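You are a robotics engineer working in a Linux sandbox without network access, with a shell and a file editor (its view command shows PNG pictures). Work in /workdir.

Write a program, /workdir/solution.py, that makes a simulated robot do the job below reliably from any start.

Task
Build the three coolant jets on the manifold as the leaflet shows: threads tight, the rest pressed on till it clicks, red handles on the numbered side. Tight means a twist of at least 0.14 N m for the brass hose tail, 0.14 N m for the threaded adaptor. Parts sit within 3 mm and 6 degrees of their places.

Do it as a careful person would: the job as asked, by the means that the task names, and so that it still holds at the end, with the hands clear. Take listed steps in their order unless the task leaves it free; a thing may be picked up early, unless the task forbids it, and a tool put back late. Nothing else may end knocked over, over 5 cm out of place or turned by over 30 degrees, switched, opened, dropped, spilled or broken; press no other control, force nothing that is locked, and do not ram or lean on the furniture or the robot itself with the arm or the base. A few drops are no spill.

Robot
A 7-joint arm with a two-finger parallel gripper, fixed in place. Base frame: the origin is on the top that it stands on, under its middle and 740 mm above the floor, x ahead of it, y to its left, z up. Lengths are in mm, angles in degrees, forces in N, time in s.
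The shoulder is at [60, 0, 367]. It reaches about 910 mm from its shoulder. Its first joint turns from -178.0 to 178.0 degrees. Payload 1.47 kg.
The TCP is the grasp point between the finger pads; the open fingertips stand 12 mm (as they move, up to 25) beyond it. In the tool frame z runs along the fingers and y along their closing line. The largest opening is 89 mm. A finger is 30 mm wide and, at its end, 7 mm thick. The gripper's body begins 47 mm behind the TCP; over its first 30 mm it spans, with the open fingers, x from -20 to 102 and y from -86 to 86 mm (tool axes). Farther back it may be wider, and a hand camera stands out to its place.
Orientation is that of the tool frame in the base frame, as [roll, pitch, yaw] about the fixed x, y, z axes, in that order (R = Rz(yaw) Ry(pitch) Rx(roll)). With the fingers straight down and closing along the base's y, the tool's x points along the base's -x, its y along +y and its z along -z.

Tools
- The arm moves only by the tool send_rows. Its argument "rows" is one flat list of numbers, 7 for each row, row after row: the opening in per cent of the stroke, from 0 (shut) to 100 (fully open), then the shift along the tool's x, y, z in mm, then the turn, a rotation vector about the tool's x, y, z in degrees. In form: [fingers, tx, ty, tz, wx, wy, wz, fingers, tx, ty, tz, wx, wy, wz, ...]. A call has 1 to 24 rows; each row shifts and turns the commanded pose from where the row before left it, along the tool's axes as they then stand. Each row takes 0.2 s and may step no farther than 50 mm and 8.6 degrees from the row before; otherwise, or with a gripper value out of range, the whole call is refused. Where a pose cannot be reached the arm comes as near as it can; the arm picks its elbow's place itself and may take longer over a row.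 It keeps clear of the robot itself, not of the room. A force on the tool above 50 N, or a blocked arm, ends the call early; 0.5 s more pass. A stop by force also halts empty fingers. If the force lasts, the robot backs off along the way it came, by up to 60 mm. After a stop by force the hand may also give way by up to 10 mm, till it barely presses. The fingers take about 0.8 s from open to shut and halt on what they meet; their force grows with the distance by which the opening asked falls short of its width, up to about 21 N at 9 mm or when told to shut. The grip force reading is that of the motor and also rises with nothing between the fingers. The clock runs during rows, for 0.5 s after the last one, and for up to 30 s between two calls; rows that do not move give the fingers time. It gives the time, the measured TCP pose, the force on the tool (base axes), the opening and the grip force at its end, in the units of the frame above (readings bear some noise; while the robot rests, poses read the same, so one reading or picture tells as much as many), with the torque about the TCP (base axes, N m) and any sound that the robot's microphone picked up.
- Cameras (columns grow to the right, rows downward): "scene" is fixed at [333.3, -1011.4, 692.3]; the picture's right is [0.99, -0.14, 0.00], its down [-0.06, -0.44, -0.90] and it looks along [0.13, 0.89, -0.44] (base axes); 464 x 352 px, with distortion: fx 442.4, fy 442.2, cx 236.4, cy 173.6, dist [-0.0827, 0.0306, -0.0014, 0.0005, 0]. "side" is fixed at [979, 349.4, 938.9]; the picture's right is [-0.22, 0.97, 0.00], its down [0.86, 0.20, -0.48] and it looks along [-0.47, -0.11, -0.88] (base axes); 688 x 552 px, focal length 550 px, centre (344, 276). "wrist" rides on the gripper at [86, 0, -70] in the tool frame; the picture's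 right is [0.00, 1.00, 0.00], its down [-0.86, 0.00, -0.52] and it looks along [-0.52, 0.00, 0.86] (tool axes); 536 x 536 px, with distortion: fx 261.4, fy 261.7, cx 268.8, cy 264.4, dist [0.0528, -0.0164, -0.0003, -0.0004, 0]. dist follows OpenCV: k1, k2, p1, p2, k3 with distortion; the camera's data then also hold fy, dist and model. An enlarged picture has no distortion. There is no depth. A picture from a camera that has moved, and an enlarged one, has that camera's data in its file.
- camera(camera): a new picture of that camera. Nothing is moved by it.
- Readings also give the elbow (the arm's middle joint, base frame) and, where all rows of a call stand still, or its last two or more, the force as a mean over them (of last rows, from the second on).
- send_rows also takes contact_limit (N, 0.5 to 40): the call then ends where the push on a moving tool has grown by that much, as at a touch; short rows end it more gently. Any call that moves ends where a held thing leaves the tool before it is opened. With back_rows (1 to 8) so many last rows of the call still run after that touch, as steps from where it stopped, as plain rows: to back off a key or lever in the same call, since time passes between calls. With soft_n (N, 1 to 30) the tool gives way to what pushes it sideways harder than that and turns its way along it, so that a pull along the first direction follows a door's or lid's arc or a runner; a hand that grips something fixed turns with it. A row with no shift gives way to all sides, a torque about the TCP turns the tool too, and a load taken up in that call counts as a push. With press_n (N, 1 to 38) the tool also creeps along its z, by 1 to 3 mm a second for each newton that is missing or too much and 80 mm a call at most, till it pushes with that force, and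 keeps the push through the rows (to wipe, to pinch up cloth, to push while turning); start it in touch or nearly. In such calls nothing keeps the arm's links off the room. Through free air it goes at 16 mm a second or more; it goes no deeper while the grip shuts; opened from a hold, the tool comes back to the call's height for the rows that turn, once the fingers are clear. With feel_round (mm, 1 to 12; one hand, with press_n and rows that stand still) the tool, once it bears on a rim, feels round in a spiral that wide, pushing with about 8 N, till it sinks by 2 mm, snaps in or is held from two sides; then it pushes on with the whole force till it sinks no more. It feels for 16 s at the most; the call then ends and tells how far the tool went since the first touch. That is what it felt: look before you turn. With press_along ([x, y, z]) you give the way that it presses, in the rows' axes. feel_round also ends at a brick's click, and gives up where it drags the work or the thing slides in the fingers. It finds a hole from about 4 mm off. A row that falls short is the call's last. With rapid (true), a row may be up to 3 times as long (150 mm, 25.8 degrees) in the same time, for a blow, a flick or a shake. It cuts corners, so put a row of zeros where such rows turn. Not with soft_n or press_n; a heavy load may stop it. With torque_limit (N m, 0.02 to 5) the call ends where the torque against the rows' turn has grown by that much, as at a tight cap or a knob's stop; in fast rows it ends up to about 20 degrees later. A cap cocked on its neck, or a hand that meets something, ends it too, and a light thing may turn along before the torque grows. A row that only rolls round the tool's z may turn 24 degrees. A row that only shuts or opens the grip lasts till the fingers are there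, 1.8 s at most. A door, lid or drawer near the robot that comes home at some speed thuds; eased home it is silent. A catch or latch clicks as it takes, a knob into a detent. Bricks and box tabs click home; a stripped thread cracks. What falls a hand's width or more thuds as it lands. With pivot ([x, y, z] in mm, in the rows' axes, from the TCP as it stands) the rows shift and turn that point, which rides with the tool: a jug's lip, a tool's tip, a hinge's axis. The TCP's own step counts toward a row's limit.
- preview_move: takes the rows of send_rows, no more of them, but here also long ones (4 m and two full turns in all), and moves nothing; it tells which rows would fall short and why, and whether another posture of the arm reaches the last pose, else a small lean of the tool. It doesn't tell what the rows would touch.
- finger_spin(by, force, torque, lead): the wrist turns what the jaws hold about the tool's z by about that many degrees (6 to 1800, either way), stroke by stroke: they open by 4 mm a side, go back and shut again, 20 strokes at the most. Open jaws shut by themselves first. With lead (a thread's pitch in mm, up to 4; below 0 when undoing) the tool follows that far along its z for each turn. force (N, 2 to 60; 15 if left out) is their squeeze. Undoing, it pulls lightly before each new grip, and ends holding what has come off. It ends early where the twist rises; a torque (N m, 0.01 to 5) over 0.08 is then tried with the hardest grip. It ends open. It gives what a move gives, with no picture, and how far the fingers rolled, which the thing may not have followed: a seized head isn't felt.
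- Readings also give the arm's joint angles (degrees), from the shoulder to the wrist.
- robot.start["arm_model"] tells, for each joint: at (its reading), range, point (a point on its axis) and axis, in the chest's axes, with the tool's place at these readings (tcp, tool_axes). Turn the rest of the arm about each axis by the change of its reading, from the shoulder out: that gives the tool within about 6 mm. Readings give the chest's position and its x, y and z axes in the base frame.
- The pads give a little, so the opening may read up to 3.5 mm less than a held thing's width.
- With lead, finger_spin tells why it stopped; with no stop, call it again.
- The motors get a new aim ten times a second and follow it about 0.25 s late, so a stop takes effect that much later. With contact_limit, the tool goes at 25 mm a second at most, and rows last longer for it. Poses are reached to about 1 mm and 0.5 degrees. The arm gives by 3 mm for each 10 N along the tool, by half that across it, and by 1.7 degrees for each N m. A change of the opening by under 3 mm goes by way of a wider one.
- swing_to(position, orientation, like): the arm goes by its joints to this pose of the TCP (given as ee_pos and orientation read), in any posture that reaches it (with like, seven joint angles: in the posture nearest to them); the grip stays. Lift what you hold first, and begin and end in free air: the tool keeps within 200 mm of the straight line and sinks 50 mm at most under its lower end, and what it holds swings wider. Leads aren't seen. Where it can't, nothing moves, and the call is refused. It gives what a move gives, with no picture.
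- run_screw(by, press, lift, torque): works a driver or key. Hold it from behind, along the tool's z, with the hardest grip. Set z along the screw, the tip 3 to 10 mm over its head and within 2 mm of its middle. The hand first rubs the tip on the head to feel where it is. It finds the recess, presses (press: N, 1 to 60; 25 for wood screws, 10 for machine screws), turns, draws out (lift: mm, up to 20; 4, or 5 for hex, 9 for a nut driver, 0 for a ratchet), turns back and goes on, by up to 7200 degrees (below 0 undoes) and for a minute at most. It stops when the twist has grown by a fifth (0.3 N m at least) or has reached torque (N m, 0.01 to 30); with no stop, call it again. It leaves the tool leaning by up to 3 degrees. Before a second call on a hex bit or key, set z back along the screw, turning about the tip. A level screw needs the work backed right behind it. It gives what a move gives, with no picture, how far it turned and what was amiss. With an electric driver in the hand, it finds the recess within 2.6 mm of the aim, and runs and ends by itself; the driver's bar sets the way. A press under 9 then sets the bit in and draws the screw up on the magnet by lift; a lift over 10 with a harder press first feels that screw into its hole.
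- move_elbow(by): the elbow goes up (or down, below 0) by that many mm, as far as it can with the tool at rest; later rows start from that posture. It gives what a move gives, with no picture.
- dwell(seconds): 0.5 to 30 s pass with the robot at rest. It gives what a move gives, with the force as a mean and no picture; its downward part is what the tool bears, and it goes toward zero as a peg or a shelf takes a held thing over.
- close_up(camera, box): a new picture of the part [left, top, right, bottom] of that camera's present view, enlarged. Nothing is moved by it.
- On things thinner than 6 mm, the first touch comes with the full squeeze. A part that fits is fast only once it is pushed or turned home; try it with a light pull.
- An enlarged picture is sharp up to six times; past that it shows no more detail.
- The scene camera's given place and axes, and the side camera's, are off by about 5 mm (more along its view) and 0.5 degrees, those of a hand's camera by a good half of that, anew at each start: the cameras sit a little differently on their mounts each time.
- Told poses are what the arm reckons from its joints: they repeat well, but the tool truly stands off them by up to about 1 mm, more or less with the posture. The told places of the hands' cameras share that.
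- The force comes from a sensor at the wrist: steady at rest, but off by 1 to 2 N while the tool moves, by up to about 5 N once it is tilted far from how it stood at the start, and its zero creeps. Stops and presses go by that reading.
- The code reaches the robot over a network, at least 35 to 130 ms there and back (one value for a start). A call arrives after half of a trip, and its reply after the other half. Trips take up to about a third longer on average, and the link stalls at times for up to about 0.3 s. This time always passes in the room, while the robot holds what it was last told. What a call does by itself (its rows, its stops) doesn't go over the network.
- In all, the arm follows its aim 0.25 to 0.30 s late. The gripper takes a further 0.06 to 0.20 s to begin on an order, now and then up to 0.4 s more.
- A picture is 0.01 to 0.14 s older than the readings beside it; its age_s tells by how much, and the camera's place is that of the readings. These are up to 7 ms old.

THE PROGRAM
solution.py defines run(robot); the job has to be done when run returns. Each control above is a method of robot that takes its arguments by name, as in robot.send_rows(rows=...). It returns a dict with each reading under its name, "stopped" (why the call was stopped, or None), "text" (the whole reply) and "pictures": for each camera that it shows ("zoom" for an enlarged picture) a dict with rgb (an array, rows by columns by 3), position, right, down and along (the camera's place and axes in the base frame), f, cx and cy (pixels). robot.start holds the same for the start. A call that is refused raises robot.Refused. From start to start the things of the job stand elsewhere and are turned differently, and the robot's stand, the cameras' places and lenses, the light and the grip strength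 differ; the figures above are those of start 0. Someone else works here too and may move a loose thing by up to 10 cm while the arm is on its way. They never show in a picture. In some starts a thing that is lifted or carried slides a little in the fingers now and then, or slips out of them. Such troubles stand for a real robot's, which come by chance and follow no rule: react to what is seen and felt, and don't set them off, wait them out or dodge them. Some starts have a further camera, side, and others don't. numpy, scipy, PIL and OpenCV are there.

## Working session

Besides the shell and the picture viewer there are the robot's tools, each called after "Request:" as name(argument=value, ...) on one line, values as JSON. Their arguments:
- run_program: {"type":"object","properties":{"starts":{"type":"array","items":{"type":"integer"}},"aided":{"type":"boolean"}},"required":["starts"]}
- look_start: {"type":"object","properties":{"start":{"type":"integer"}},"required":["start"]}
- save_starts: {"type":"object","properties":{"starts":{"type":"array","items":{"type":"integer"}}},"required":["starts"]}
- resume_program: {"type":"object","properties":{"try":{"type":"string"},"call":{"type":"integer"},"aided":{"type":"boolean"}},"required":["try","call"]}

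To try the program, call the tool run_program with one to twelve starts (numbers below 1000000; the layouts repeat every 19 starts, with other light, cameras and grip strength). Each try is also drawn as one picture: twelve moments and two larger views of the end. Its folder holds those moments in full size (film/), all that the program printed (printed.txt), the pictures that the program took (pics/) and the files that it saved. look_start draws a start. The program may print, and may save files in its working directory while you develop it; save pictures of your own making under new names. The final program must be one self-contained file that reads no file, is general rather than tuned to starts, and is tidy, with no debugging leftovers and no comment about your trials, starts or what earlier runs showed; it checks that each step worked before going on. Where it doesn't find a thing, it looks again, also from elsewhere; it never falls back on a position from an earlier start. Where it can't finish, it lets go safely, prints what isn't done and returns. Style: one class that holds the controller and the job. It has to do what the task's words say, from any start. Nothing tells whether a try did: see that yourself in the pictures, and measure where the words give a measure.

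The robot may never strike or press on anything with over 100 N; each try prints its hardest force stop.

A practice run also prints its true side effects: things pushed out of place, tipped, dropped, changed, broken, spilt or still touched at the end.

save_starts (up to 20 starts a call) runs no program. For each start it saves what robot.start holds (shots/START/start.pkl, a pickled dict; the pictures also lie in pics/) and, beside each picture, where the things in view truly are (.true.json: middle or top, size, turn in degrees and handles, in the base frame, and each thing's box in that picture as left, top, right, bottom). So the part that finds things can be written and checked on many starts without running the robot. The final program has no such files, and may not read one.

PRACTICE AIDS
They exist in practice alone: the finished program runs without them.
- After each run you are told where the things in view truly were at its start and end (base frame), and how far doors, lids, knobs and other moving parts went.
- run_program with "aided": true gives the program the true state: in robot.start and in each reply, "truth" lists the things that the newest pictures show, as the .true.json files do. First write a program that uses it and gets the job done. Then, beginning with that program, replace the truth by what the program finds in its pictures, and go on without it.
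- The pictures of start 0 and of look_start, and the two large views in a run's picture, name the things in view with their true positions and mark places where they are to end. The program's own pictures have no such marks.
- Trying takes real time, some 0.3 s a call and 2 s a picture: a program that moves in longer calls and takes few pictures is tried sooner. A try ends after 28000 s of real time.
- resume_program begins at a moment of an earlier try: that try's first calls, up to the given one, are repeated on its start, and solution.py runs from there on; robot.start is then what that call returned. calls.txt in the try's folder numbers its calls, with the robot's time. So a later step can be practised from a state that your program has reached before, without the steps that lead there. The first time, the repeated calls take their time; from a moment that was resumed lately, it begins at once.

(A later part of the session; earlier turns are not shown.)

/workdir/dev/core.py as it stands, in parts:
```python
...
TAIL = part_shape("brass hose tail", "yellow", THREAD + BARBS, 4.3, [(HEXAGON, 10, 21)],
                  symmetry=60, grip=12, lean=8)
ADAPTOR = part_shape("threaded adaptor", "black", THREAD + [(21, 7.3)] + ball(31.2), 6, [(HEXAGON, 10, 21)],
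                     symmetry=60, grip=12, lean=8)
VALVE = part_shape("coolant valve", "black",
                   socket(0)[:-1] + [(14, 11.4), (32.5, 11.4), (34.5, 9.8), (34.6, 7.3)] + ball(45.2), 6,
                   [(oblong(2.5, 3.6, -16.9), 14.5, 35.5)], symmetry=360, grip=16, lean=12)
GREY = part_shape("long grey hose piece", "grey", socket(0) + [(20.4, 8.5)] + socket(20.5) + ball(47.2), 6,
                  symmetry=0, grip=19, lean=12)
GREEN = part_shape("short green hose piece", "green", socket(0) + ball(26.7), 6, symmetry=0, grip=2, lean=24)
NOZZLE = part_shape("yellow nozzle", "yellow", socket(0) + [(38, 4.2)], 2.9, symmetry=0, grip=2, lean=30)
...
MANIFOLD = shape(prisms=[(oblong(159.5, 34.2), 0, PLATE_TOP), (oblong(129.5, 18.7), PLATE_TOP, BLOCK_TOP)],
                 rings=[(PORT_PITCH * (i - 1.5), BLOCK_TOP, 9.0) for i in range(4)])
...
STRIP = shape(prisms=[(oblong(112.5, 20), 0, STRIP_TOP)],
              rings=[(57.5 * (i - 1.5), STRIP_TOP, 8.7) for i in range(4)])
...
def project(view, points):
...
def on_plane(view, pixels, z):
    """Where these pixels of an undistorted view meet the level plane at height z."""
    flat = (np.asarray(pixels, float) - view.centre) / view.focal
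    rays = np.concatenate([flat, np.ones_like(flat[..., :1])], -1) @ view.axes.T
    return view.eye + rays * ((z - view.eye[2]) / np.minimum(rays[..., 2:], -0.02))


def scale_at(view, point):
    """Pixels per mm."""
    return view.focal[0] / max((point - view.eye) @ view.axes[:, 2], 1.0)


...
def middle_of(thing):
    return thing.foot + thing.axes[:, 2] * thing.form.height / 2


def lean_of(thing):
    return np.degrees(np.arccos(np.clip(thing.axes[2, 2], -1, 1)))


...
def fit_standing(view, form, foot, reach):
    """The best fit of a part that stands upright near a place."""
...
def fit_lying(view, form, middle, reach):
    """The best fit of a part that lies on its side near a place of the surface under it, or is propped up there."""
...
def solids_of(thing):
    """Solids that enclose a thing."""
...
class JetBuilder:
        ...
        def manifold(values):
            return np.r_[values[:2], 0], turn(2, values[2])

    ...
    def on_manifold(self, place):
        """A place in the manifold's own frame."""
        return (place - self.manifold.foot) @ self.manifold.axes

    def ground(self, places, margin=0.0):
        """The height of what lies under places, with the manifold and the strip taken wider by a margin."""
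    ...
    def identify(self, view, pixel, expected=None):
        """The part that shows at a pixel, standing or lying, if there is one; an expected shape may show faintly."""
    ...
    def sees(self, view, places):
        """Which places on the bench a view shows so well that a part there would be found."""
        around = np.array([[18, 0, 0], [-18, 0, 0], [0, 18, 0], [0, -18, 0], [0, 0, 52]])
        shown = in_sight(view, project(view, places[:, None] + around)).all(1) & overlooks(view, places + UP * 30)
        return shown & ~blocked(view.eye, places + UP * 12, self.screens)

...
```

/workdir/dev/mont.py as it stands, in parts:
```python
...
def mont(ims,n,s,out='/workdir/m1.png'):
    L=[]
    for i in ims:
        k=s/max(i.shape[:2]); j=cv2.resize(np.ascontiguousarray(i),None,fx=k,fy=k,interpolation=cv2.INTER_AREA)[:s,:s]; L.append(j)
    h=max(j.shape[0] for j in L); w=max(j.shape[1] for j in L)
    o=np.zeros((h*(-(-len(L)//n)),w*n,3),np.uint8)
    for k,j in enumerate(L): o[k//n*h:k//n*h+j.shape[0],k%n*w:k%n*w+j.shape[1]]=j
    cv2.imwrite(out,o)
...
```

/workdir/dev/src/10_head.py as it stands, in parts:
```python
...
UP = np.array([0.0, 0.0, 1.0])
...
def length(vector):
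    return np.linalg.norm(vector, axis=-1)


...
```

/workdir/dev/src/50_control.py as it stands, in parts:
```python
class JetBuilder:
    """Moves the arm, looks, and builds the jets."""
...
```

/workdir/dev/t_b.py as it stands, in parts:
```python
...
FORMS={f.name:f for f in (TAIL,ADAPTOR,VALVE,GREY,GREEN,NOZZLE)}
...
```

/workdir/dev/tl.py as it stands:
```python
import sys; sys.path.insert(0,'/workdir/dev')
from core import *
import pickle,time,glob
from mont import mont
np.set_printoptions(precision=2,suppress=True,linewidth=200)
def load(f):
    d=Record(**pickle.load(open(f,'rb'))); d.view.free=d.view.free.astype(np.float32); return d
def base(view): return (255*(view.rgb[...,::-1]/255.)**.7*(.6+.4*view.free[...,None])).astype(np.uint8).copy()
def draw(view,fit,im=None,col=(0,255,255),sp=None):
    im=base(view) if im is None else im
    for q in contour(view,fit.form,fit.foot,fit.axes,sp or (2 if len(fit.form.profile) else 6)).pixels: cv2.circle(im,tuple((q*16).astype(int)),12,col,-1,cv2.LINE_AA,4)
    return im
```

```bash
cd /workdir/dev; cat src/60_survey.py; cat src/50_control.py
```

```text
    # Finding the manifold and the fixed things

    def find_manifold(self):
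        bars = [bar for picture in self.robot.start["pictures"].values()
                for bar in green_bars(make_view(picture), self.shoulder)]
        bars.sort(key=lambda bar: -bar[0])
        self.take_posture(np.clip(self.bearing(bars[0][1]), -75, 75) if bars else 0.0)
        for sideways in (0, 60, -60, 120, -120, None):
            for _, middle, yaw in bars[:4]:
                view = self.look(middle, 230, 480)
                if view is None:
                    continue
                poses = [(middle, turn(2, yaw + by)) for by in np.arange(-15, 15.1, 1.5)]
                fit = seek(view, MANIFOLD, poses, 90, spacing=6, grain=1.8)[0]
                fit = refine(view, MANIFOLD, fit.foot, fit.axes, np.eye(3), [UP], 4, (6, 4, 2.5, 1.5))
                if fit.score > 0.45:
                    return fit, view
            if sideways is not None:
                self.move(np.r_[self.pose[:3], self.bearing(self.tcp) + 180 + sideways, 10])
                bars = green_bars(self.snap(self.tcp * [1, 1, 0], 2000), self.shoulder)
        return None, None

    def calibrate(self, fit, views):
        """Fits the manifold's place and the error of the camera's mount to several views together."""
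        def manifold(values):
            return np.r_[values[:2], 0], turn(2, values[2])

        def errors(values):
            foot, axes = manifold(values)
            parts = [((project(self.aim(view, values[3:]), edges.points @ axes.T + foot) - found)
                      * edges.normals).sum(1) * np.sqrt(weights * len(weights)) / scale_at(view, foot)
                     for view, (edges, found, weights) in zip(views, observed)]
            return np.concatenate(parts + [values[3:] * [0.1, 0.1, 0.1, 2, 2, 2]])

        values = np.r_[fit.foot[:2], heading(fit.axes[:, 0]), self.mount_error]
        foot, axes = manifold(values)
        fits = []
        for view in views:
            rough = seek(view, MANIFOLD, [(foot, axes)], 14, spacing=4, grain=1.2)[0]
            fits.append(refine(view, MANIFOLD, rough.foot, axes, np.eye(3), [UP], 4, (4, 3, 2, 1.2)))
        for reach in (1.5, 1.2, 1.0):
            observed = []
            for view, each in zip(views, fits):
                edges = contour(view, MANIFOLD, each.foot, each.axes, 4)
                observed.append((edges, *nearest_edges(view, edges, 1.0, 1.5 + reach * scale_at(view, foot))))
            values = least_squares(errors, values, loss="soft_l1", f_scale=0.4).x
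            errors(values)
            foot, axes = manifold(values)
            fits = [Record(form=MANIFOLD, foot=foot, axes=axes)] * len(views)
        self.mount_error = values[3:]
        return fits[0]

    @staticmethod
    def lettering(view, manifold, side):
        """How strongly the block's long face on this side (1 or -1) shows dark signs under the ports."""
        along, z = np.meshgrid(np.arange(-14, 14, 0.5), np.arange(13, 31, 0.5))
        contrasts = []
        for x, _, _ in MANIFOLD.rings:
            face = np.dstack([along + x, np.full(z.shape, side * 18.7), z])
            pixels = project(view, face @ manifold.axes.T + manifold.foot)
            if in_sight(view, pixels).all():
                patch = cv2.GaussianBlur(sample(tone(view.rgb).mean(2), pixels), (0, 0), 1)
                contrasts.append(np.median(patch) - np.percentile(patch, 3))
        return np.median(contrasts) if contrasts else 0.0

    def find_leaflet(self):
        """Finds the leaflet, and bars the room behind it and beyond the work for the hand and the arm."""
        foot, axes = self.manifold.foot, self.manifold.axes
        poses = [(foot + axes[:, 1] * 190, axes @ turn(2, by) @ turn(0, LEAFLET.lean)) for by in range(-24, 25, 2)]
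        for sideways in (0, 25, -25):
            yaws = heading(axes[:, 1]) + sideways + np.array([0, 20, -20, 40, -40])
            view = self.look(foot + axes @ [0, 230, 80], 330, 480, yaws, (0, 10, -15), 28)
            if view is None:
                continue
            fit = seek(view, LEAFLET, poses, 130, spacing=8, grain=2.5)[0]
            fit = refine(view, LEAFLET, fit.foot, fit.axes, np.eye(3)[:2], [UP], 6, (12, 8, 5, 3))
            if fit.score > 0.4:
                self.leaflet = fit
                self.fixtures.append(solid(fit.foot + fit.axes @ [0, 150, -70], (215, 156, 72), fit.axes))
                depth = (fit.foot - foot) @ axes[:, 1] + 200
                break
        else:
            depth = 150
        along = (self.shoulder - foot) @ axes[:, 0]
        self.bounds = [solid(foot + axes @ [0, depth + 200, 0], (2000, 200, 2000), axes)]
        self.bounds += [solid(foot + axes[:, 0] * side * (max(590, side * along + 250) + 200), (200, 2000, 2000), axes)
                        for side in (1, -1)]

    def find_fixtures(self):
        """Finds the manifold, its numbered side, and the strip and the leaflet beside it."""
        fit, first = self.find_manifold()
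        if fit is None:
            return False
        close = {}
        for side, end in ((1, 1), (1, -1), (-1, -1), (-1, 1)):
            yaws = heading(fit.axes[:, 0]) + side * 90 + np.array([0, 20, -20, 40, -40, 60, -60])
            middle = fit.foot * [1, 1, 0] + fit.axes[:, 0] * end * 85 + UP * 25
            close[side, end] = self.look(middle, 90, 200, yaws, (0, -10, 10, 25), 29)
        close = {place: view for place, view in close.items() if view}
        if len(close) < 2:
            return False
        manifold = self.calibrate(fit, [first, *close.values()])
        if sum(side * (self.lettering(view, manifold, -side) - 0.2) for (side, _), view in close.items()) < 0:
            manifold.axes = manifold.axes @ turn(2, 180)
        self.manifold = manifold
        self.fixtures = solids_of(manifold)
        poses = [(manifold.foot - manifold.axes[:, 1] * 100, manifold.axes @ turn(2, by)) for by in range(-12, 13, 2)]
        strip = seek(first, STRIP, poses, 60, spacing=5, grain=1.8)[0]
        strip = refine(first, STRIP, strip.foot, strip.axes, np.eye(3)[:2], [UP], 4, (5, 3, 2, 1.5))
        if strip.score > 0.4:
            self.strip = strip
            self.fixtures += solids_of(strip)
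        self.ports = [Record(place=manifold.foot + manifold.axes @ [x, 0, z], parts=[]) for x, z, _ in MANIFOLD.rings]
        self.find_leaflet()
        return True


class JetBuilder:
    """Moves the arm, looks, and builds the jets."""

    def __init__(self, robot):
        self.robot = robot
        self.state = robot.start
        self.commanded = self.tcp, self.axes
        self.opening = 100.0
        self.sounds = []
        told = robot.start["arm_model"]
        self.model = Record(at=np.array(told["at"]), points=np.array(told["point"]), axes=unit(np.array(told["axis"])),
                            limits=np.array(told["range"]) + [4, -4], tcp=np.array(told["tcp"]),
                            tool=Rotation.from_matrix(np.array(told["tool_axes"]).T).as_matrix(),
                            chest=np.array(robot.start["chest position"], float))
        self.model.limits[3, 1] = min(self.model.limits[3, 1], MOST_BEND)
        self.shoulder = self.model.chest + self.model.points[0]
        self.lens = make_view(robot.start["pictures"]["wrist"])
        self.mount = Record(place=(self.lens.eye - self.tcp) @ self.axes, axes=self.axes.T @ self.lens.axes)
        self.mount_error = np.zeros(6)
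        self.skins = {}
        self.fixtures = []
        self.bounds = []
        self.manifold = self.strip = self.leaflet = None
        self.loose = []
        self.ports, self.fallen = [], []
        self.grips = {form.name: grips_of(form) for form, _ in STEPS}
        self.bench = None
        self.held = None
        self.failed, self.misses = [], 0
        self.used_places = []

    # Moving

    @property
    def tcp(self):
        return np.array(self.state["ee_pos"], float)

    @property
    def axes(self):
        return Rotation.from_euler("xyz", self.state["orientation"], degrees=True).as_matrix()

    @property
    def force(self):
        return np.array(self.state["ft_force"], float)

    @property
    def joints(self):
        return np.array(self.state["joint angles"], float)

    @property
    def pose(self):
        yaw = heading(self.axes[:, 1]) - 90
        tilt = np.degrees(np.arctan2(-self.axes[:, 2] @ level(yaw), -self.axes[2, 2]))
        expected = self.bearing(self.tcp) + 180 - self.joints[6]
        return np.r_[self.tcp, expected + wrap(yaw - expected), tilt]

    @property
    def holding(self):
        return self.state["finger_gap"] > 7

    def bearing(self, place):
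        return heading(place[..., :3] - self.shoulder)

    def radius(self, place):
        return length(place[..., :2] - self.shoulder[:2])

    def call(self, control, **arguments):
        try:
            reply = getattr(self.robot, control)(**arguments)
        except self.robot.Refused as refusal:
            self.commanded = self.tcp, self.axes
            raise Setback(f"{control} was refused: {refusal}") from refusal
        if "ee_pos" in reply:
            self.state = reply
            if reply["stopped"] or "out of reach" in reply["text"] or "press_n" in arguments or control != "send_rows":
                self.commanded = self.tcp, self.axes
        heard = " ".join(line for line in reply["text"].splitlines() if line.startswith("heard"))
        self.sounds += re.findall("snap|pop", heard)
        return reply

    def rows(self, poses):
        (place, axes), rows = self.commanded, []
        for pose, following in zip(poses, tool_axes(poses)):
            spin = Rotation.from_matrix(axes.T @ following).as_rotvec(degrees=True)
            rows.append([self.opening, *((pose[:3] - place) @ axes), *spin])
            place, axes = pose[:3], following
        return rows

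    def send(self, rows, **options):
        """Sends rows in as many calls as it takes; gives the reason if they were stopped."""
        for first in range(0, len(rows), 24):
            reply = self.call("send_rows", rows=[float(v) for row in rows[first:first + 24] for v in row], **options)
            if reply["stopped"]:
                return reply["stopped"]
        return None

    def still(self, count=1):
        return [[self.opening, 0, 0, 0, 0, 0, 0]] * count

    def move(self, *poses, step=42.0, **options):
        """Goes through poses in straight lines; gives the reason if it was stopped."""
        poses = np.array([self.pose, *poses])
        poses[1:, 3] -= 360 * round((poses[1, 3] - poses[0, 3]) / 360)
        stopped = self.send(self.rows(in_steps(poses, step, 6.5)) + self.still(2), **options)
        if not stopped:
            self.reckon(poses[-1])
        if self.held and not self.holding:
            raise Setback(f"the {self.held.form.name} slipped out of the fingers")
        return stopped

    def reckon(self, goal):
        """Rows count from the commanded pose: draws the notion of it toward the reading, unless the tool is pushed."""
        axes = tool_axes(goal)
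        shift, spin = self.tcp - goal[:3], Rotation.from_matrix(self.axes @ axes.T).as_rotvec(degrees=True)
        pushed = abs(self.force[2]) > 4
        share = 1.0 if length(shift) > 2 + 6 * pushed or length(spin) > 1.5 else 0.3 * (not pushed)
        self.commanded = goal[:3] + share * shift, rotvec(share * spin) @ axes

    def reach(self, *poses, within=2.0, **options):
        """Goes through poses where nothing is to be met, and makes up for a small miss of the last one."""
        for last in (False, False, True):
            stopped = self.move(*poses, **options)
            miss, askew = length(self.tcp - poses[-1][:3]), length(wrap(self.pose[3:] - poses[-1][3:]))
            if stopped or miss > (3 if last else 12) or askew > (3 if last else 12):
                raise Setback(f"the hand was stopped: {stopped or 'it fell short'}")
            if miss < within and askew < 1.5:
                return
            poses = poses[-1:]

    def nudge(self, shift):
        """Shifts the commanded pose a little, whatever the tool bears on."""
        place, axes = self.commanded
        self.commanded = place + shift, axes
        self.send([[self.opening, *(shift @ axes), 0, 0, 0]] + self.still())

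    def set_gap(self, gap):
        self.opening = float(np.clip(100 * gap / STROKE, 0, 100))
        self.send(self.still())

    # Planning ways

    @property
    def built(self):
        return [part for port in self.ports for part in port.parts]

    def obstacles(self, without=()):
        things = [thing for thing in self.loose + self.built if not any(thing is other for other in without)]
        return STAND + self.fixtures + self.bounds + [body for thing in things for body in solids_of(thing)]

    def hand_points(self, gap, load=None):
        """Points on the hand, and on what it holds, in the tool frame."""
        gap = round(gap)
        if gap not in self.skins:
            self.skins[gap] = skin(hand_boxes(gap))
        if load is None:
            return self.skins[gap]
        return np.vstack([self.skins[gap], points_of(load)[::3]])

    def arm_clears(self, poses, solids, least=ARM_ROOM):
        """Whether the arm can follow poses from where it is, with its links clear or at least no worse off than now."""
        beyond = np.maximum(self.model.limits[:, 0] - self.joints, self.joints - self.model.limits[:, 1])
        track = follow(self.model, self.joints, poses, slack=np.maximum(beyond + 1.5, 0))
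        if track is None:
            return False
        balls = np.array([arm_balls(self.model, joints) for joints in (self.joints, *track)])
        room = arm_room(balls, solids)
        elbow = (balls[:, 0] - self.shoulder)[:, :2]
        ahead = level(self.bearing(np.vstack([self.pose, poses])))[:, :2]
        astray = length(elbow - ahead * np.maximum((elbow * ahead).sum(1), 0)[:, None])
        return (room >= np.minimum(least, room[0] - 2)).all() and astray.max() < max(ELBOW_ROOM, astray[0] + 15)

    def nearest_yaws(self, pose):
        """The pose with its yaw counted in the ways that the last joint may allow."""
        facing = self.bearing(pose) + 180
        offset = wrap(pose[3] - facing)
        offsets = [offset] + ([offset - 360 * np.sign(offset)] if abs(offset) > 150 else [])
        return [np.r_[pose[:3], facing + each, pose[4]] for each in offsets]

    def low_ways(self, start, goal):
        """Ways that carry a part low beside the manifold and raise it late, as it would not fall far from there."""
        def exposure(way):
            places = in_steps(np.array(way), 10.0, 360.0)[:, :3]
            return length(np.diff(places, axis=0)) @ (places[1:, 2] - TRAVEL_FLOOR) ** 2

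        along, across = np.c_[self.manifold.axes.T[:2], np.zeros((2, 2))]
        to_end = np.clip(self.on_manifold(start[:3])[0], -150, 150) - self.on_manifold(goal[:3])[0]
        ways = [[start, goal]]
        for aside in (50, -50, 80, -80, 115, -115):
            beside = goal + aside * across
            under = raised(beside, min(start[2] - goal[2], 0))
            ways += [[start, under, beside, goal], [start, under + to_end * along, under, beside, goal]]
        return sorted(ways, key=exposure)

    def ways(self, start, goal):
        """Ways from start to goal as lists of poses, the low and direct ones first."""
        def at(pose, z, radius=None):
            place = pose[:3] if radius is None else self.shoulder + level(self.bearing(pose)) * radius
            return np.r_[place[:2], z, pose[3:]]

        yield from self.low_ways(start, goal) if self.held and self.ground(goal[:3]) else [[start, goal]]
        lowest = max(start[2], goal[2])
        for z in [lowest] + [z for z in (130, 170, 220, 280, 350, 430) if z > lowest + 15]:
            yield [start, at(start, z), at(goal, z), goal]
            first, last = (at(pose, z, np.clip(self.radius(pose), 310, 580)) for pose in (start, goal))
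            middle = at((first + last) / 2, z, (self.radius(first) + self.radius(last)) / 2)
            yield [start, at(start, z), first, middle, last, at(goal, z), goal]
            yield [start, first, middle, last, goal]
            if abs(goal[4] - start[4]) > 30:
                yield [start, at(start, z), first, np.r_[middle[:4], 0], np.r_[last[:4], 0], at(goal, z), goal]

    def route(self, goal, onward, margin=14.0):
        """A clear way to a pose, from which the arm can also go on to another."""
        start, solids = self.pose, self.obstacles()
        points = self.hand_points(self.state["finger_gap"], self.held)
        floor = min(TRAVEL_FLOOR, lowest(points, start), lowest(points, goal)) - 4
        for goal in self.nearest_yaws(goal):
            last = [] if onward is None else [unwound(onward, goal)]
            ends = distances(carried(points, np.array([start, goal])), solids, margin)
            needed = ends.min(0) - 2 * (ends.min(0) > 2.5) - 0.01
            tries = 0
            for way in self.ways(start, goal):
                clouds = carried(points, in_steps(np.array(way), 20.0, 10.0))
                if clouds[..., 2].min() < floor or (distances(clouds, solids, margin) < needed).any():
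                    continue
                if self.arm_clears(in_steps(np.array(way + last), 25.0, 10.0), solids):
                    if self.allowed(way[1:] + last):
                        return way[1:]
                    tries += 1
                    if tries == 2:
                        break
        return None

    def allowed(self, poses):
        """Asks the robot whether it can follow these poses from where it is."""
        dense = in_steps(np.array([self.pose, *poses]), 400.0, 45.0)[:24]
        reply = self.call("preview_move", rows=[float(v) for row in self.rows(dense) for v in row])
        return "would fall short" not in reply["text"]

    def plain_joints(self, pose):
        """Joint angles for a pose with the elbow up, or None if that does not reach it."""
        bearing = self.bearing(pose)
        seed = np.array([bearing, 10.0, 0, 110, 0, 60, wrap(bearing + 180 - pose[3])])
        track = follow(self.model, seed, pose[None], rounds=14)
        return None if track is None else track[0]

    def rise(self, height):
        """Takes the hand up toward a height, and if it can, away from the arm's own column."""
        start, radius = self.pose, max(self.radius(self.tcp), 360)
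        outward = [np.r_[self.shoulder + radius * level(self.bearing(start) + by), start[3] + by, start[4]]
                   for by in (0, -25, 25, -50, 50)]
        for z in np.linspace(height, start[2], 4)[:3] if start[2] < height - 10 else ():
            if any(self.go(np.r_[pose[:2], z, pose[3:]]) for pose in [*outward, start]):
                break

    def swing(self, joints):
        _, _, place, axes = arm_frames(self.model, joints)
        self.call("swing_to", position=(place + self.model.chest).tolist(), like=joints.tolist(),
                  orientation=Rotation.from_matrix(axes).as_euler("xyz", degrees=True).tolist())

    def swing_in_stages(self, goal):
        """Goes to a posture by short swings, on the clearest of many ways there."""
        start, solids = self.joints, self.obstacles()
        points = self.hand_points(self.state["finger_gap"], self.held)[::3]

        def room(way):
            clouds = np.array([np.vstack([points @ axes.T + place + self.model.chest,
                                          arm_balls(self.model, joints) - ARM_RADIUS * UP])
                               for joints in way for _, _, place, axes in [arm_frames(self.model, joints)]])
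            rooms = np.minimum(distances(clouds, solids, 100).min(1), clouds[..., 2].min(1) - 20)
            return (rooms / np.minimum(np.linspace(0.4, 3, len(way)), 1)).min()

        between = start + (goal - start) * np.random.default_rng(0).uniform(0, 1, (200, 7)).round(1)
        way = max((np.vstack([np.linspace(start, joints, 11)[1:], np.linspace(joints, goal, 11)[1:]])
                   for joints in between), key=room)
        if room(way) < 50:
            raise Setback("there is no room to unwind the arm")
        for joints in way[1::2]:
            self.swing(joints)

    def take_posture(self, bearing):
        """Rises well clear of the work and swings into the elbow-up posture."""
        self.rise(max([200] + [part.foot[2] + 170 for part in self.built]))
        goal = self.plain_joints(np.r_[(self.shoulder + 400 * level(bearing))[:2], 340, bearing + 180, 10])
        try:
            self.swing(goal)
        except Setback:
            self.swing_in_stages(goal)

    def untwist(self):
        """Takes the elbow-up posture again if the arm has wound itself out of it."""
        if abs(self.joints[2]) > 28 or abs(self.joints[4]) > 60:
            self.take_posture(self.bearing(self.manifold.foot))

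    def go(self, goal, onward=None):
        """Travels to a pose if there is a clear way; tells whether the arm is there and free to go on to another."""
        way = self.route(goal, onward) if self.plain_joints(goal) is not None else None
        if not way:
            return False
        self.reach(self.pose, *way, step=28 if self.held else 42)
        if onward is None:
            return True
        poses = in_steps(np.array([self.pose, unwound(onward, self.pose)]), 25.0, 10.0)
        return self.arm_clears(poses, self.obstacles(), ARM_ROOM / 2)

    # Looking

    @property
    def screens(self):
        """The solids that may hide something."""
        return STAND + self.fixtures + [solids_of(part)[0] for part in self.built]

    def eye_at(self, pose):
        return pose[:3] + tool_axes(pose) @ self.mount.place

    def aim(self, view, error):
        """Sets a hand-camera view's place from the tool's and the mount's error."""
        view.eye = view.tcp + view.tool @ (self.mount.place + error[:3])
        view.axes = view.tool @ rotvec(error[3:]) @ self.mount.axes
        return view

    def snap(self, target, half, fingers=True):
        """An enlarged picture by the hand's camera of what lies round a point, and of what is held."""
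        lens = self.aim(Record(**vars(self.lens), tcp=self.tcp, tool=self.axes), self.mount_error)
        rim = target + level(np.arange(0, 360, 30)) * half
        if self.held:
            load = points_of(self.held)
            rim = np.vstack([rim, (load + 0.4 * (load - load.mean(0))) @ self.axes.T + self.tcp])
        rim = project(lens, rim)
        size = min(lens.rgb.shape[:2])
        side = np.clip(np.ptp(rim, axis=0).max(), size / 6, size)
        corner = np.clip((rim.min(0) + rim.max(0) - side) / 2, 0, np.array(lens.rgb.shape[1::-1]) - side)
        reply = self.call("close_up", camera="wrist", box=[int(v) for v in (*corner, *(corner + side))])
        view = make_view(reply["pictures"]["zoom"])
        view.tcp, view.tool = self.tcp, self.axes
        return self.masked(self.aim(view, self.mount_error), fingers)

    def masked(self, view, fingers=True):
        """Marks in a view what the hand's body hides, and if asked, the fingers with what they hold."""
        boxes = hand_boxes(self.state["finger_gap"])
        groups = [np.stack(np.meshgrid(*box.T), -1).reshape(-1, 3) for box in (boxes[0], *boxes[6:])]
        if self.held:
            groups.append(points_of(self.held))
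        view.free, view.cache = np.ones(view.rgb.shape[:2], np.float32), {}
        for points in groups if fingers else groups[:1]:
            pixels = project(view, points @ view.tool.T + view.tcp)
            cv2.fillConvexPoly(view.free, cv2.convexHull(pixels.astype(np.int32)), 0)
        return view

    def look(self, target, half, distance, yaws=None, tilts=(13, 0, 28, -15, 45), ahead=13.0):
        """Brings the camera over a point, which it then sees so far ahead of the tool's line, and takes a picture."""
        if yaws is None:
            yaws = self.bearing(target) + 180 + np.array([0, 45, -45, 90, -90])
        solids, points = self.obstacles(), self.hand_points(self.state["finger_gap"], self.held)
        for tilt in tilts:
            for yaw in yaws:
                pose = np.array([0, 0, 0, yaw, tilt], float)
                sight = np.array([-np.sin(np.radians(ahead)), 0, np.cos(np.radians(ahead))])
                pose[:3] = target - tool_axes(pose) @ (sight * distance + self.mount.place)
                if (lowest(points, pose) > TRAVEL_FLOOR and distances(carried(points, pose[None]), solids).min() > 20
                        and not blocked(self.eye_at(pose), target[None], self.screens)[0] and self.go(pose)):
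                    return self.snap(target, half)
        return None
```

```bash
cd /workdir/dev; cat > t_id.py <<'EOF'
# dataset of identification candidates: t_id.py k n  (shard k of n)
from t_b import *
import os
def setup(run):
    s=JetBuilder.__new__(JetBuilder)
    s.manifold,s.strip,s.leaflet,_=pickle.load(open(run+'/fix.pkl','rb'))
    s.manifold.form=MANIFOLD
    if s.strip: s.strip.form=STRIP
    s.fixtures=solids_of(s.manifold)+(solids_of(s.strip) if s.strip else []); s.ports=[]; s.loose=[]; s.held=None
    return s
def cases():
    out=[]
    for run in sorted(glob.glob('/workdir/runs/03[127]_*')+glob.glob('/workdir/runs/046_*')):
        if not os.path.exists(run+'/fix.pkl'): continue
        s=setup(run)
        for f in sorted(glob.glob(run+'/v*.pkl'))[6:]:
            d=load(f); v=d.view
            if d.half<90 or d.held or not d.truth: continue
            for t in d.truth:
                if t['name'] not in FORMS: continue
                c=np.array(t['centre'],float)
                if c[2]>60 or c[2]<0 or (c[2]>40 and abs(s.on_manifold(c)[1])<15): continue
                th=Record(form=FORMS[t['name']],foot=c-UP*FORMS[t['name']].height/2*(t['tilt']<20),axes=np.eye(3))
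                if not s.sees(v,(c*[1,1,0]+UP*s.ground(c))[None])[0]: continue
                out.append((f,t['name'],c,t['tilt']))
    return out
if __name__=='__main__':
    C=cases(); pickle.dump(C,open('/tmp/cases.pkl','wb')); print(len(C), sum(c[3]>20 for c in C))
    from collections import Counter
    print(Counter((c[1],c[3]>20) for c in C))
EOF
time python t_id.py
```

```text
1772 42
Counter({('yellow nozzle', False): 378, ('short green hose piece', False): 335, ('threaded adaptor', False): 324, ('coolant valve', False): 305, ('long grey hose piece', False): 305, ('brass hose tail', False): 83, ('brass hose tail', True): 36, ('long grey hose piece', True): 2, ('short green hose piece', True): 2, ('coolant valve', True): 1, ('threaded adaptor', True): 1})
real	0m8.289s
user	0m2.196s
sys	0m2.067s
```

```bash
cd /workdir/dev; cat > t_id2.py <<'EOF'
# baseline identify on the dataset: t_id2.py k n out
from t_id import *
k,n=int(sys.argv[1]),int(sys.argv[2]); C=pickle.load(open('/tmp/cases.pkl','rb'))
files=sorted({c[0] for c in C})[k::n]; out=[]; t0=time.time()
for f in files:
    s=setup(os.path.dirname(f)); d=load(f); v=d.view
    for i,c in enumerate(C):
        if c[0]!=f: continue
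        rng=np.random.default_rng(i); p=project(v,c[2]+rng.normal(0,2.5,3))
        r=s.identify(v,p)
        out.append((i,None if r is None else (r.form.name,r.score,lean_of(r),length(middle_of(r)-c[2])),scale_at(v,c[2])))
pickle.dump(out,open('/tmp/%s_%d.pkl'%(sys.argv[3],k),'wb')); print(len(out),time.time()-t0)
EOF
export OMP_NUM_THREADS=1 OPENBLAS_NUM_THREADS=1; (python t_id2.py 0 2 base & python t_id2.py 1 2 base & wait)
```

```text
864 240.13484358787537
908 255.91592741012573
```

```bash
cd /workdir/dev; cat > t_id3.py <<'EOF'
import pickle,sys,numpy as np
from collections import Counter
C=pickle.load(open('/tmp/cases.pkl','rb'))
R=sum((pickle.load(open('/tmp/%s_%d.pkl'%(sys.argv[1],k),'rb')) for k in (0,1)),[])
cnt=Counter(); bad=[]
for i,r,sc in sorted(R,key=lambda r:r[0]):
    f,name,c,tilt=C[i]; nm=name.split()[-1] if 'hose piece' not in name else name.split()[1]
    if r is None: k='none'
    elif r[0]!=name: k='as '+(r[0].split()[-1] if 'hose piece' not in r[0] else r[0].split()[1])+('L' if r[2]>18 else '')
    elif (r[2]>18)!=(tilt>20): k='pose'
    elif r[3]>8: k='far'
    else: k='ok'
    cnt[(nm+'L'*(tilt>20),k)]+=1
    if k!='ok': bad.append((i,f[14:],nm,k,round(sc,1),r and round(r[1],2)))
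print(sorted(cnt.items())); print(len(bad),'of',len(R))
if len(sys.argv)>2:
    for b in bad: print(*b)
pickle.dump(bad,open('/tmp/bad.pkl','wb'))
EOF
python t_id3.py base v
```

```text
[(('adaptor', 'as grey'), 8), (('adaptor', 'none'), 2), (('adaptor', 'ok'), 314), (('adaptorL', 'ok'), 1), (('green', 'ok'), 335), (('greenL', 'ok'), 2), (('grey', 'as valve'), 1), (('grey', 'none'), 3), (('grey', 'ok'), 301), (('greyL', 'ok'), 2), (('nozzle', 'ok'), 378), (('tail', 'as grey'), 6), (('tail', 'as nozzle'), 1), (('tail', 'ok'), 76), (('tailL', 'as nozzleL'), 11), (('tailL', 'ok'), 25), (('valve', 'as grey'), 14), (('valve', 'none'), 4), (('valve', 'ok'), 287), (('valveL', 'ok'), 1)]
50 of 1772
17 031_start103/v011.pkl tail as nozzleL 1.2 0.67
32 031_start103/v013.pkl grey none 1.2 None
40 031_start103/v016.pkl tail as nozzleL 2.1 0.67
42 031_start103/v018.pkl tail as nozzleL 1.5 0.68
48 031_start103/v019.pkl tail as nozzleL 1.2 0.69
62 031_start103/v021.pkl tail as nozzleL 1.2 0.68
110 031_start103/v031.pkl tail as nozzleL 1.2 0.66
144 031_start105/v008.pkl valve as grey 1.3 0.79
206 031_start107/v007.pkl adaptor as grey 1.3 0.72
268 031_start108/v007.pkl valve none 1.5 None
464 032_start110/v007.pkl valve as grey 1.3 0.75
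555 032_start113/v008.pkl tail as grey 1.2 0.53
583 032_start113/v013.pkl tail as grey 1.2 0.51
655 032_start115/v010.pkl valve as grey 1.4 0.76
683 032_start115/v015.pkl valve as grey 1.4 0.77
701 032_start119/v009.pkl valve as grey 1.3 0.77
704 032_start119/v010.pkl adaptor as grey 1.3 0.64
756 032_start120/v010.pkl valve as grey 1.4 0.71
776 032_start122/v009.pkl tail as nozzleL 1.2 0.59
782 032_start122/v010.pkl adaptor as grey 1.2 0.69
816 032_start126/v011.pkl adaptor as grey 1.4 0.68
841 032_start127/v007.pkl valve none 1.5 None
980 037_start207/v009.pkl valve as grey 1.4 0.77
1071 037_start215/v010.pkl valve as grey 1.4 0.83
1108 037_start217/v011.pkl tail as nozzleL 1.2 0.73
1136 037_start218/v008.pkl valve as grey 1.3 0.71
1142 037_start218/v010.pkl valve as grey 1.3 0.82
1176 037_start218/v019.pkl valve none 1.8 None
1180 046_start300/v007.pkl valve as grey 1.3 0.77
1247 046_start310/v007.pkl tail as grey 1.2 0.59
1272 046_start310/v012.pkl tail as nozzle 1.2 0.69
1273 046_start310/v012.pkl adaptor as grey 1.3 0.8
1279 046_start310/v014.pkl tail as grey 1.4 0.55
1280 046_start310/v014.pkl adaptor as grey 1.4 0.77
1286 046_start310/v016.pkl tail as grey 1.4 0.57
1287 046_start310/v016.pkl adaptor as grey 1.4 0.75
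1423 046_start404/v008.pkl adaptor none 1.4 None
1424 046_start404/v008.pkl adaptor none 1.2 None
1453 046_start405/v008.pkl tail as grey 1.2 0.55
1476 046_start405/v012.pkl valve as grey 1.4 0.66
1493 046_start405/v018.pkl grey none 1.6 None
1516 046_start405/v031.pkl grey as valve 1.7 0.52
1517 046_start405/v031.pkl grey none 1.5 None
1537 046_start406/v007.pkl valve none 1.2 None
1557 046_start406/v012.pkl adaptor as grey 1.2 0.59
1650 046_start407/v011.pkl tail as nozzleL 1.2 0.66
1657 046_start407/v012.pkl tail as nozzleL 1.5 0.59
1678 046_start407/v018.pkl tail as nozzleL 2.3 0.54
1740 046_start408/v012.pkl valve as grey 1.3 0.7
1769 046_start408/v023.pkl valve as grey 1.6 0.79
```

```bash
cd /workdir/dev; cat > t_id4.py <<'EOF'
# features of all standing candidates
from t_id import *
k,n=int(sys.argv[1]),int(sys.argv[2]); C=pickle.load(open('/tmp/cases.pkl','rb'))
files=sorted({c[0] for c in C})[k::n]; out=[]; t0=time.time()
for f in files:
    s=setup(os.path.dirname(f)); d=load(f); v=d.view
    for i,c in enumerate(C):
        if c[0]!=f or c[1]==GREEN.name or (c[1]==NOZZLE.name and i%3): continue
        rng=np.random.default_rng(i); p=project(v,c[2]+rng.normal(0,2.5,3)); z=s.ground(c[2])
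        fits={}
        for form in (TAIL,ADAPTOR,VALVE,GREY,NOZZLE):
            fit=fit_standing(v,form,on_plane(v,p,z+24)-UP*24,15); fits[form.name]=(fit.foot,fit.axes,fit.score)
        if c[3]>20:
            for form in (TAIL,NOZZLE):
                fit=fit_lying(v,form,on_plane(v,p,z+12)-UP*12,15); fits[form.name+'L']=(fit.foot,fit.axes,fit.score)
        out.append((i,fits))
pickle.dump(out,open('/tmp/feat_%d.pkl'%k,'wb')); print(len(out),time.time()-t0)
EOF
export OMP_NUM_THREADS=1 OPENBLAS_NUM_THREADS=1; (python t_id4.py 0 2 & python t_id4.py 1 2 & wait)
cat > t_id5.py <<'EOF'
from t_id import *
C=pickle.load(open('/tmp/cases.pkl','rb')); ims=[]
for i in map(int,sys.argv[1:]):
    f,name,c,tilt=C[i]; v=load(f).view; p=project(v,c); s=scale_at(v,c); k=240/(90*s)
    im=cv2.warpAffine(v.rgb,np.array([[k,0,120-k*p[0]],[0,k,120-k*p[1]]]),(240,240),flags=cv2.INTER_CUBIC)[...,::-1].copy()
    cv2.putText(im,'%d %s %.0f'%(i,name[-10:],tilt),(3,15),0,.5,(0,255,0),1); ims.append(im)
mont(ims,6,240)
EOF
python t_id5.py 17 40 48 776 1108 1650 1657 1678 144 206 464 555 655 704 782 816 1071 1272 1273 1423 268 841 1176 1493
```

```text
581 115.7300283908844
600 127.03098344802856
```

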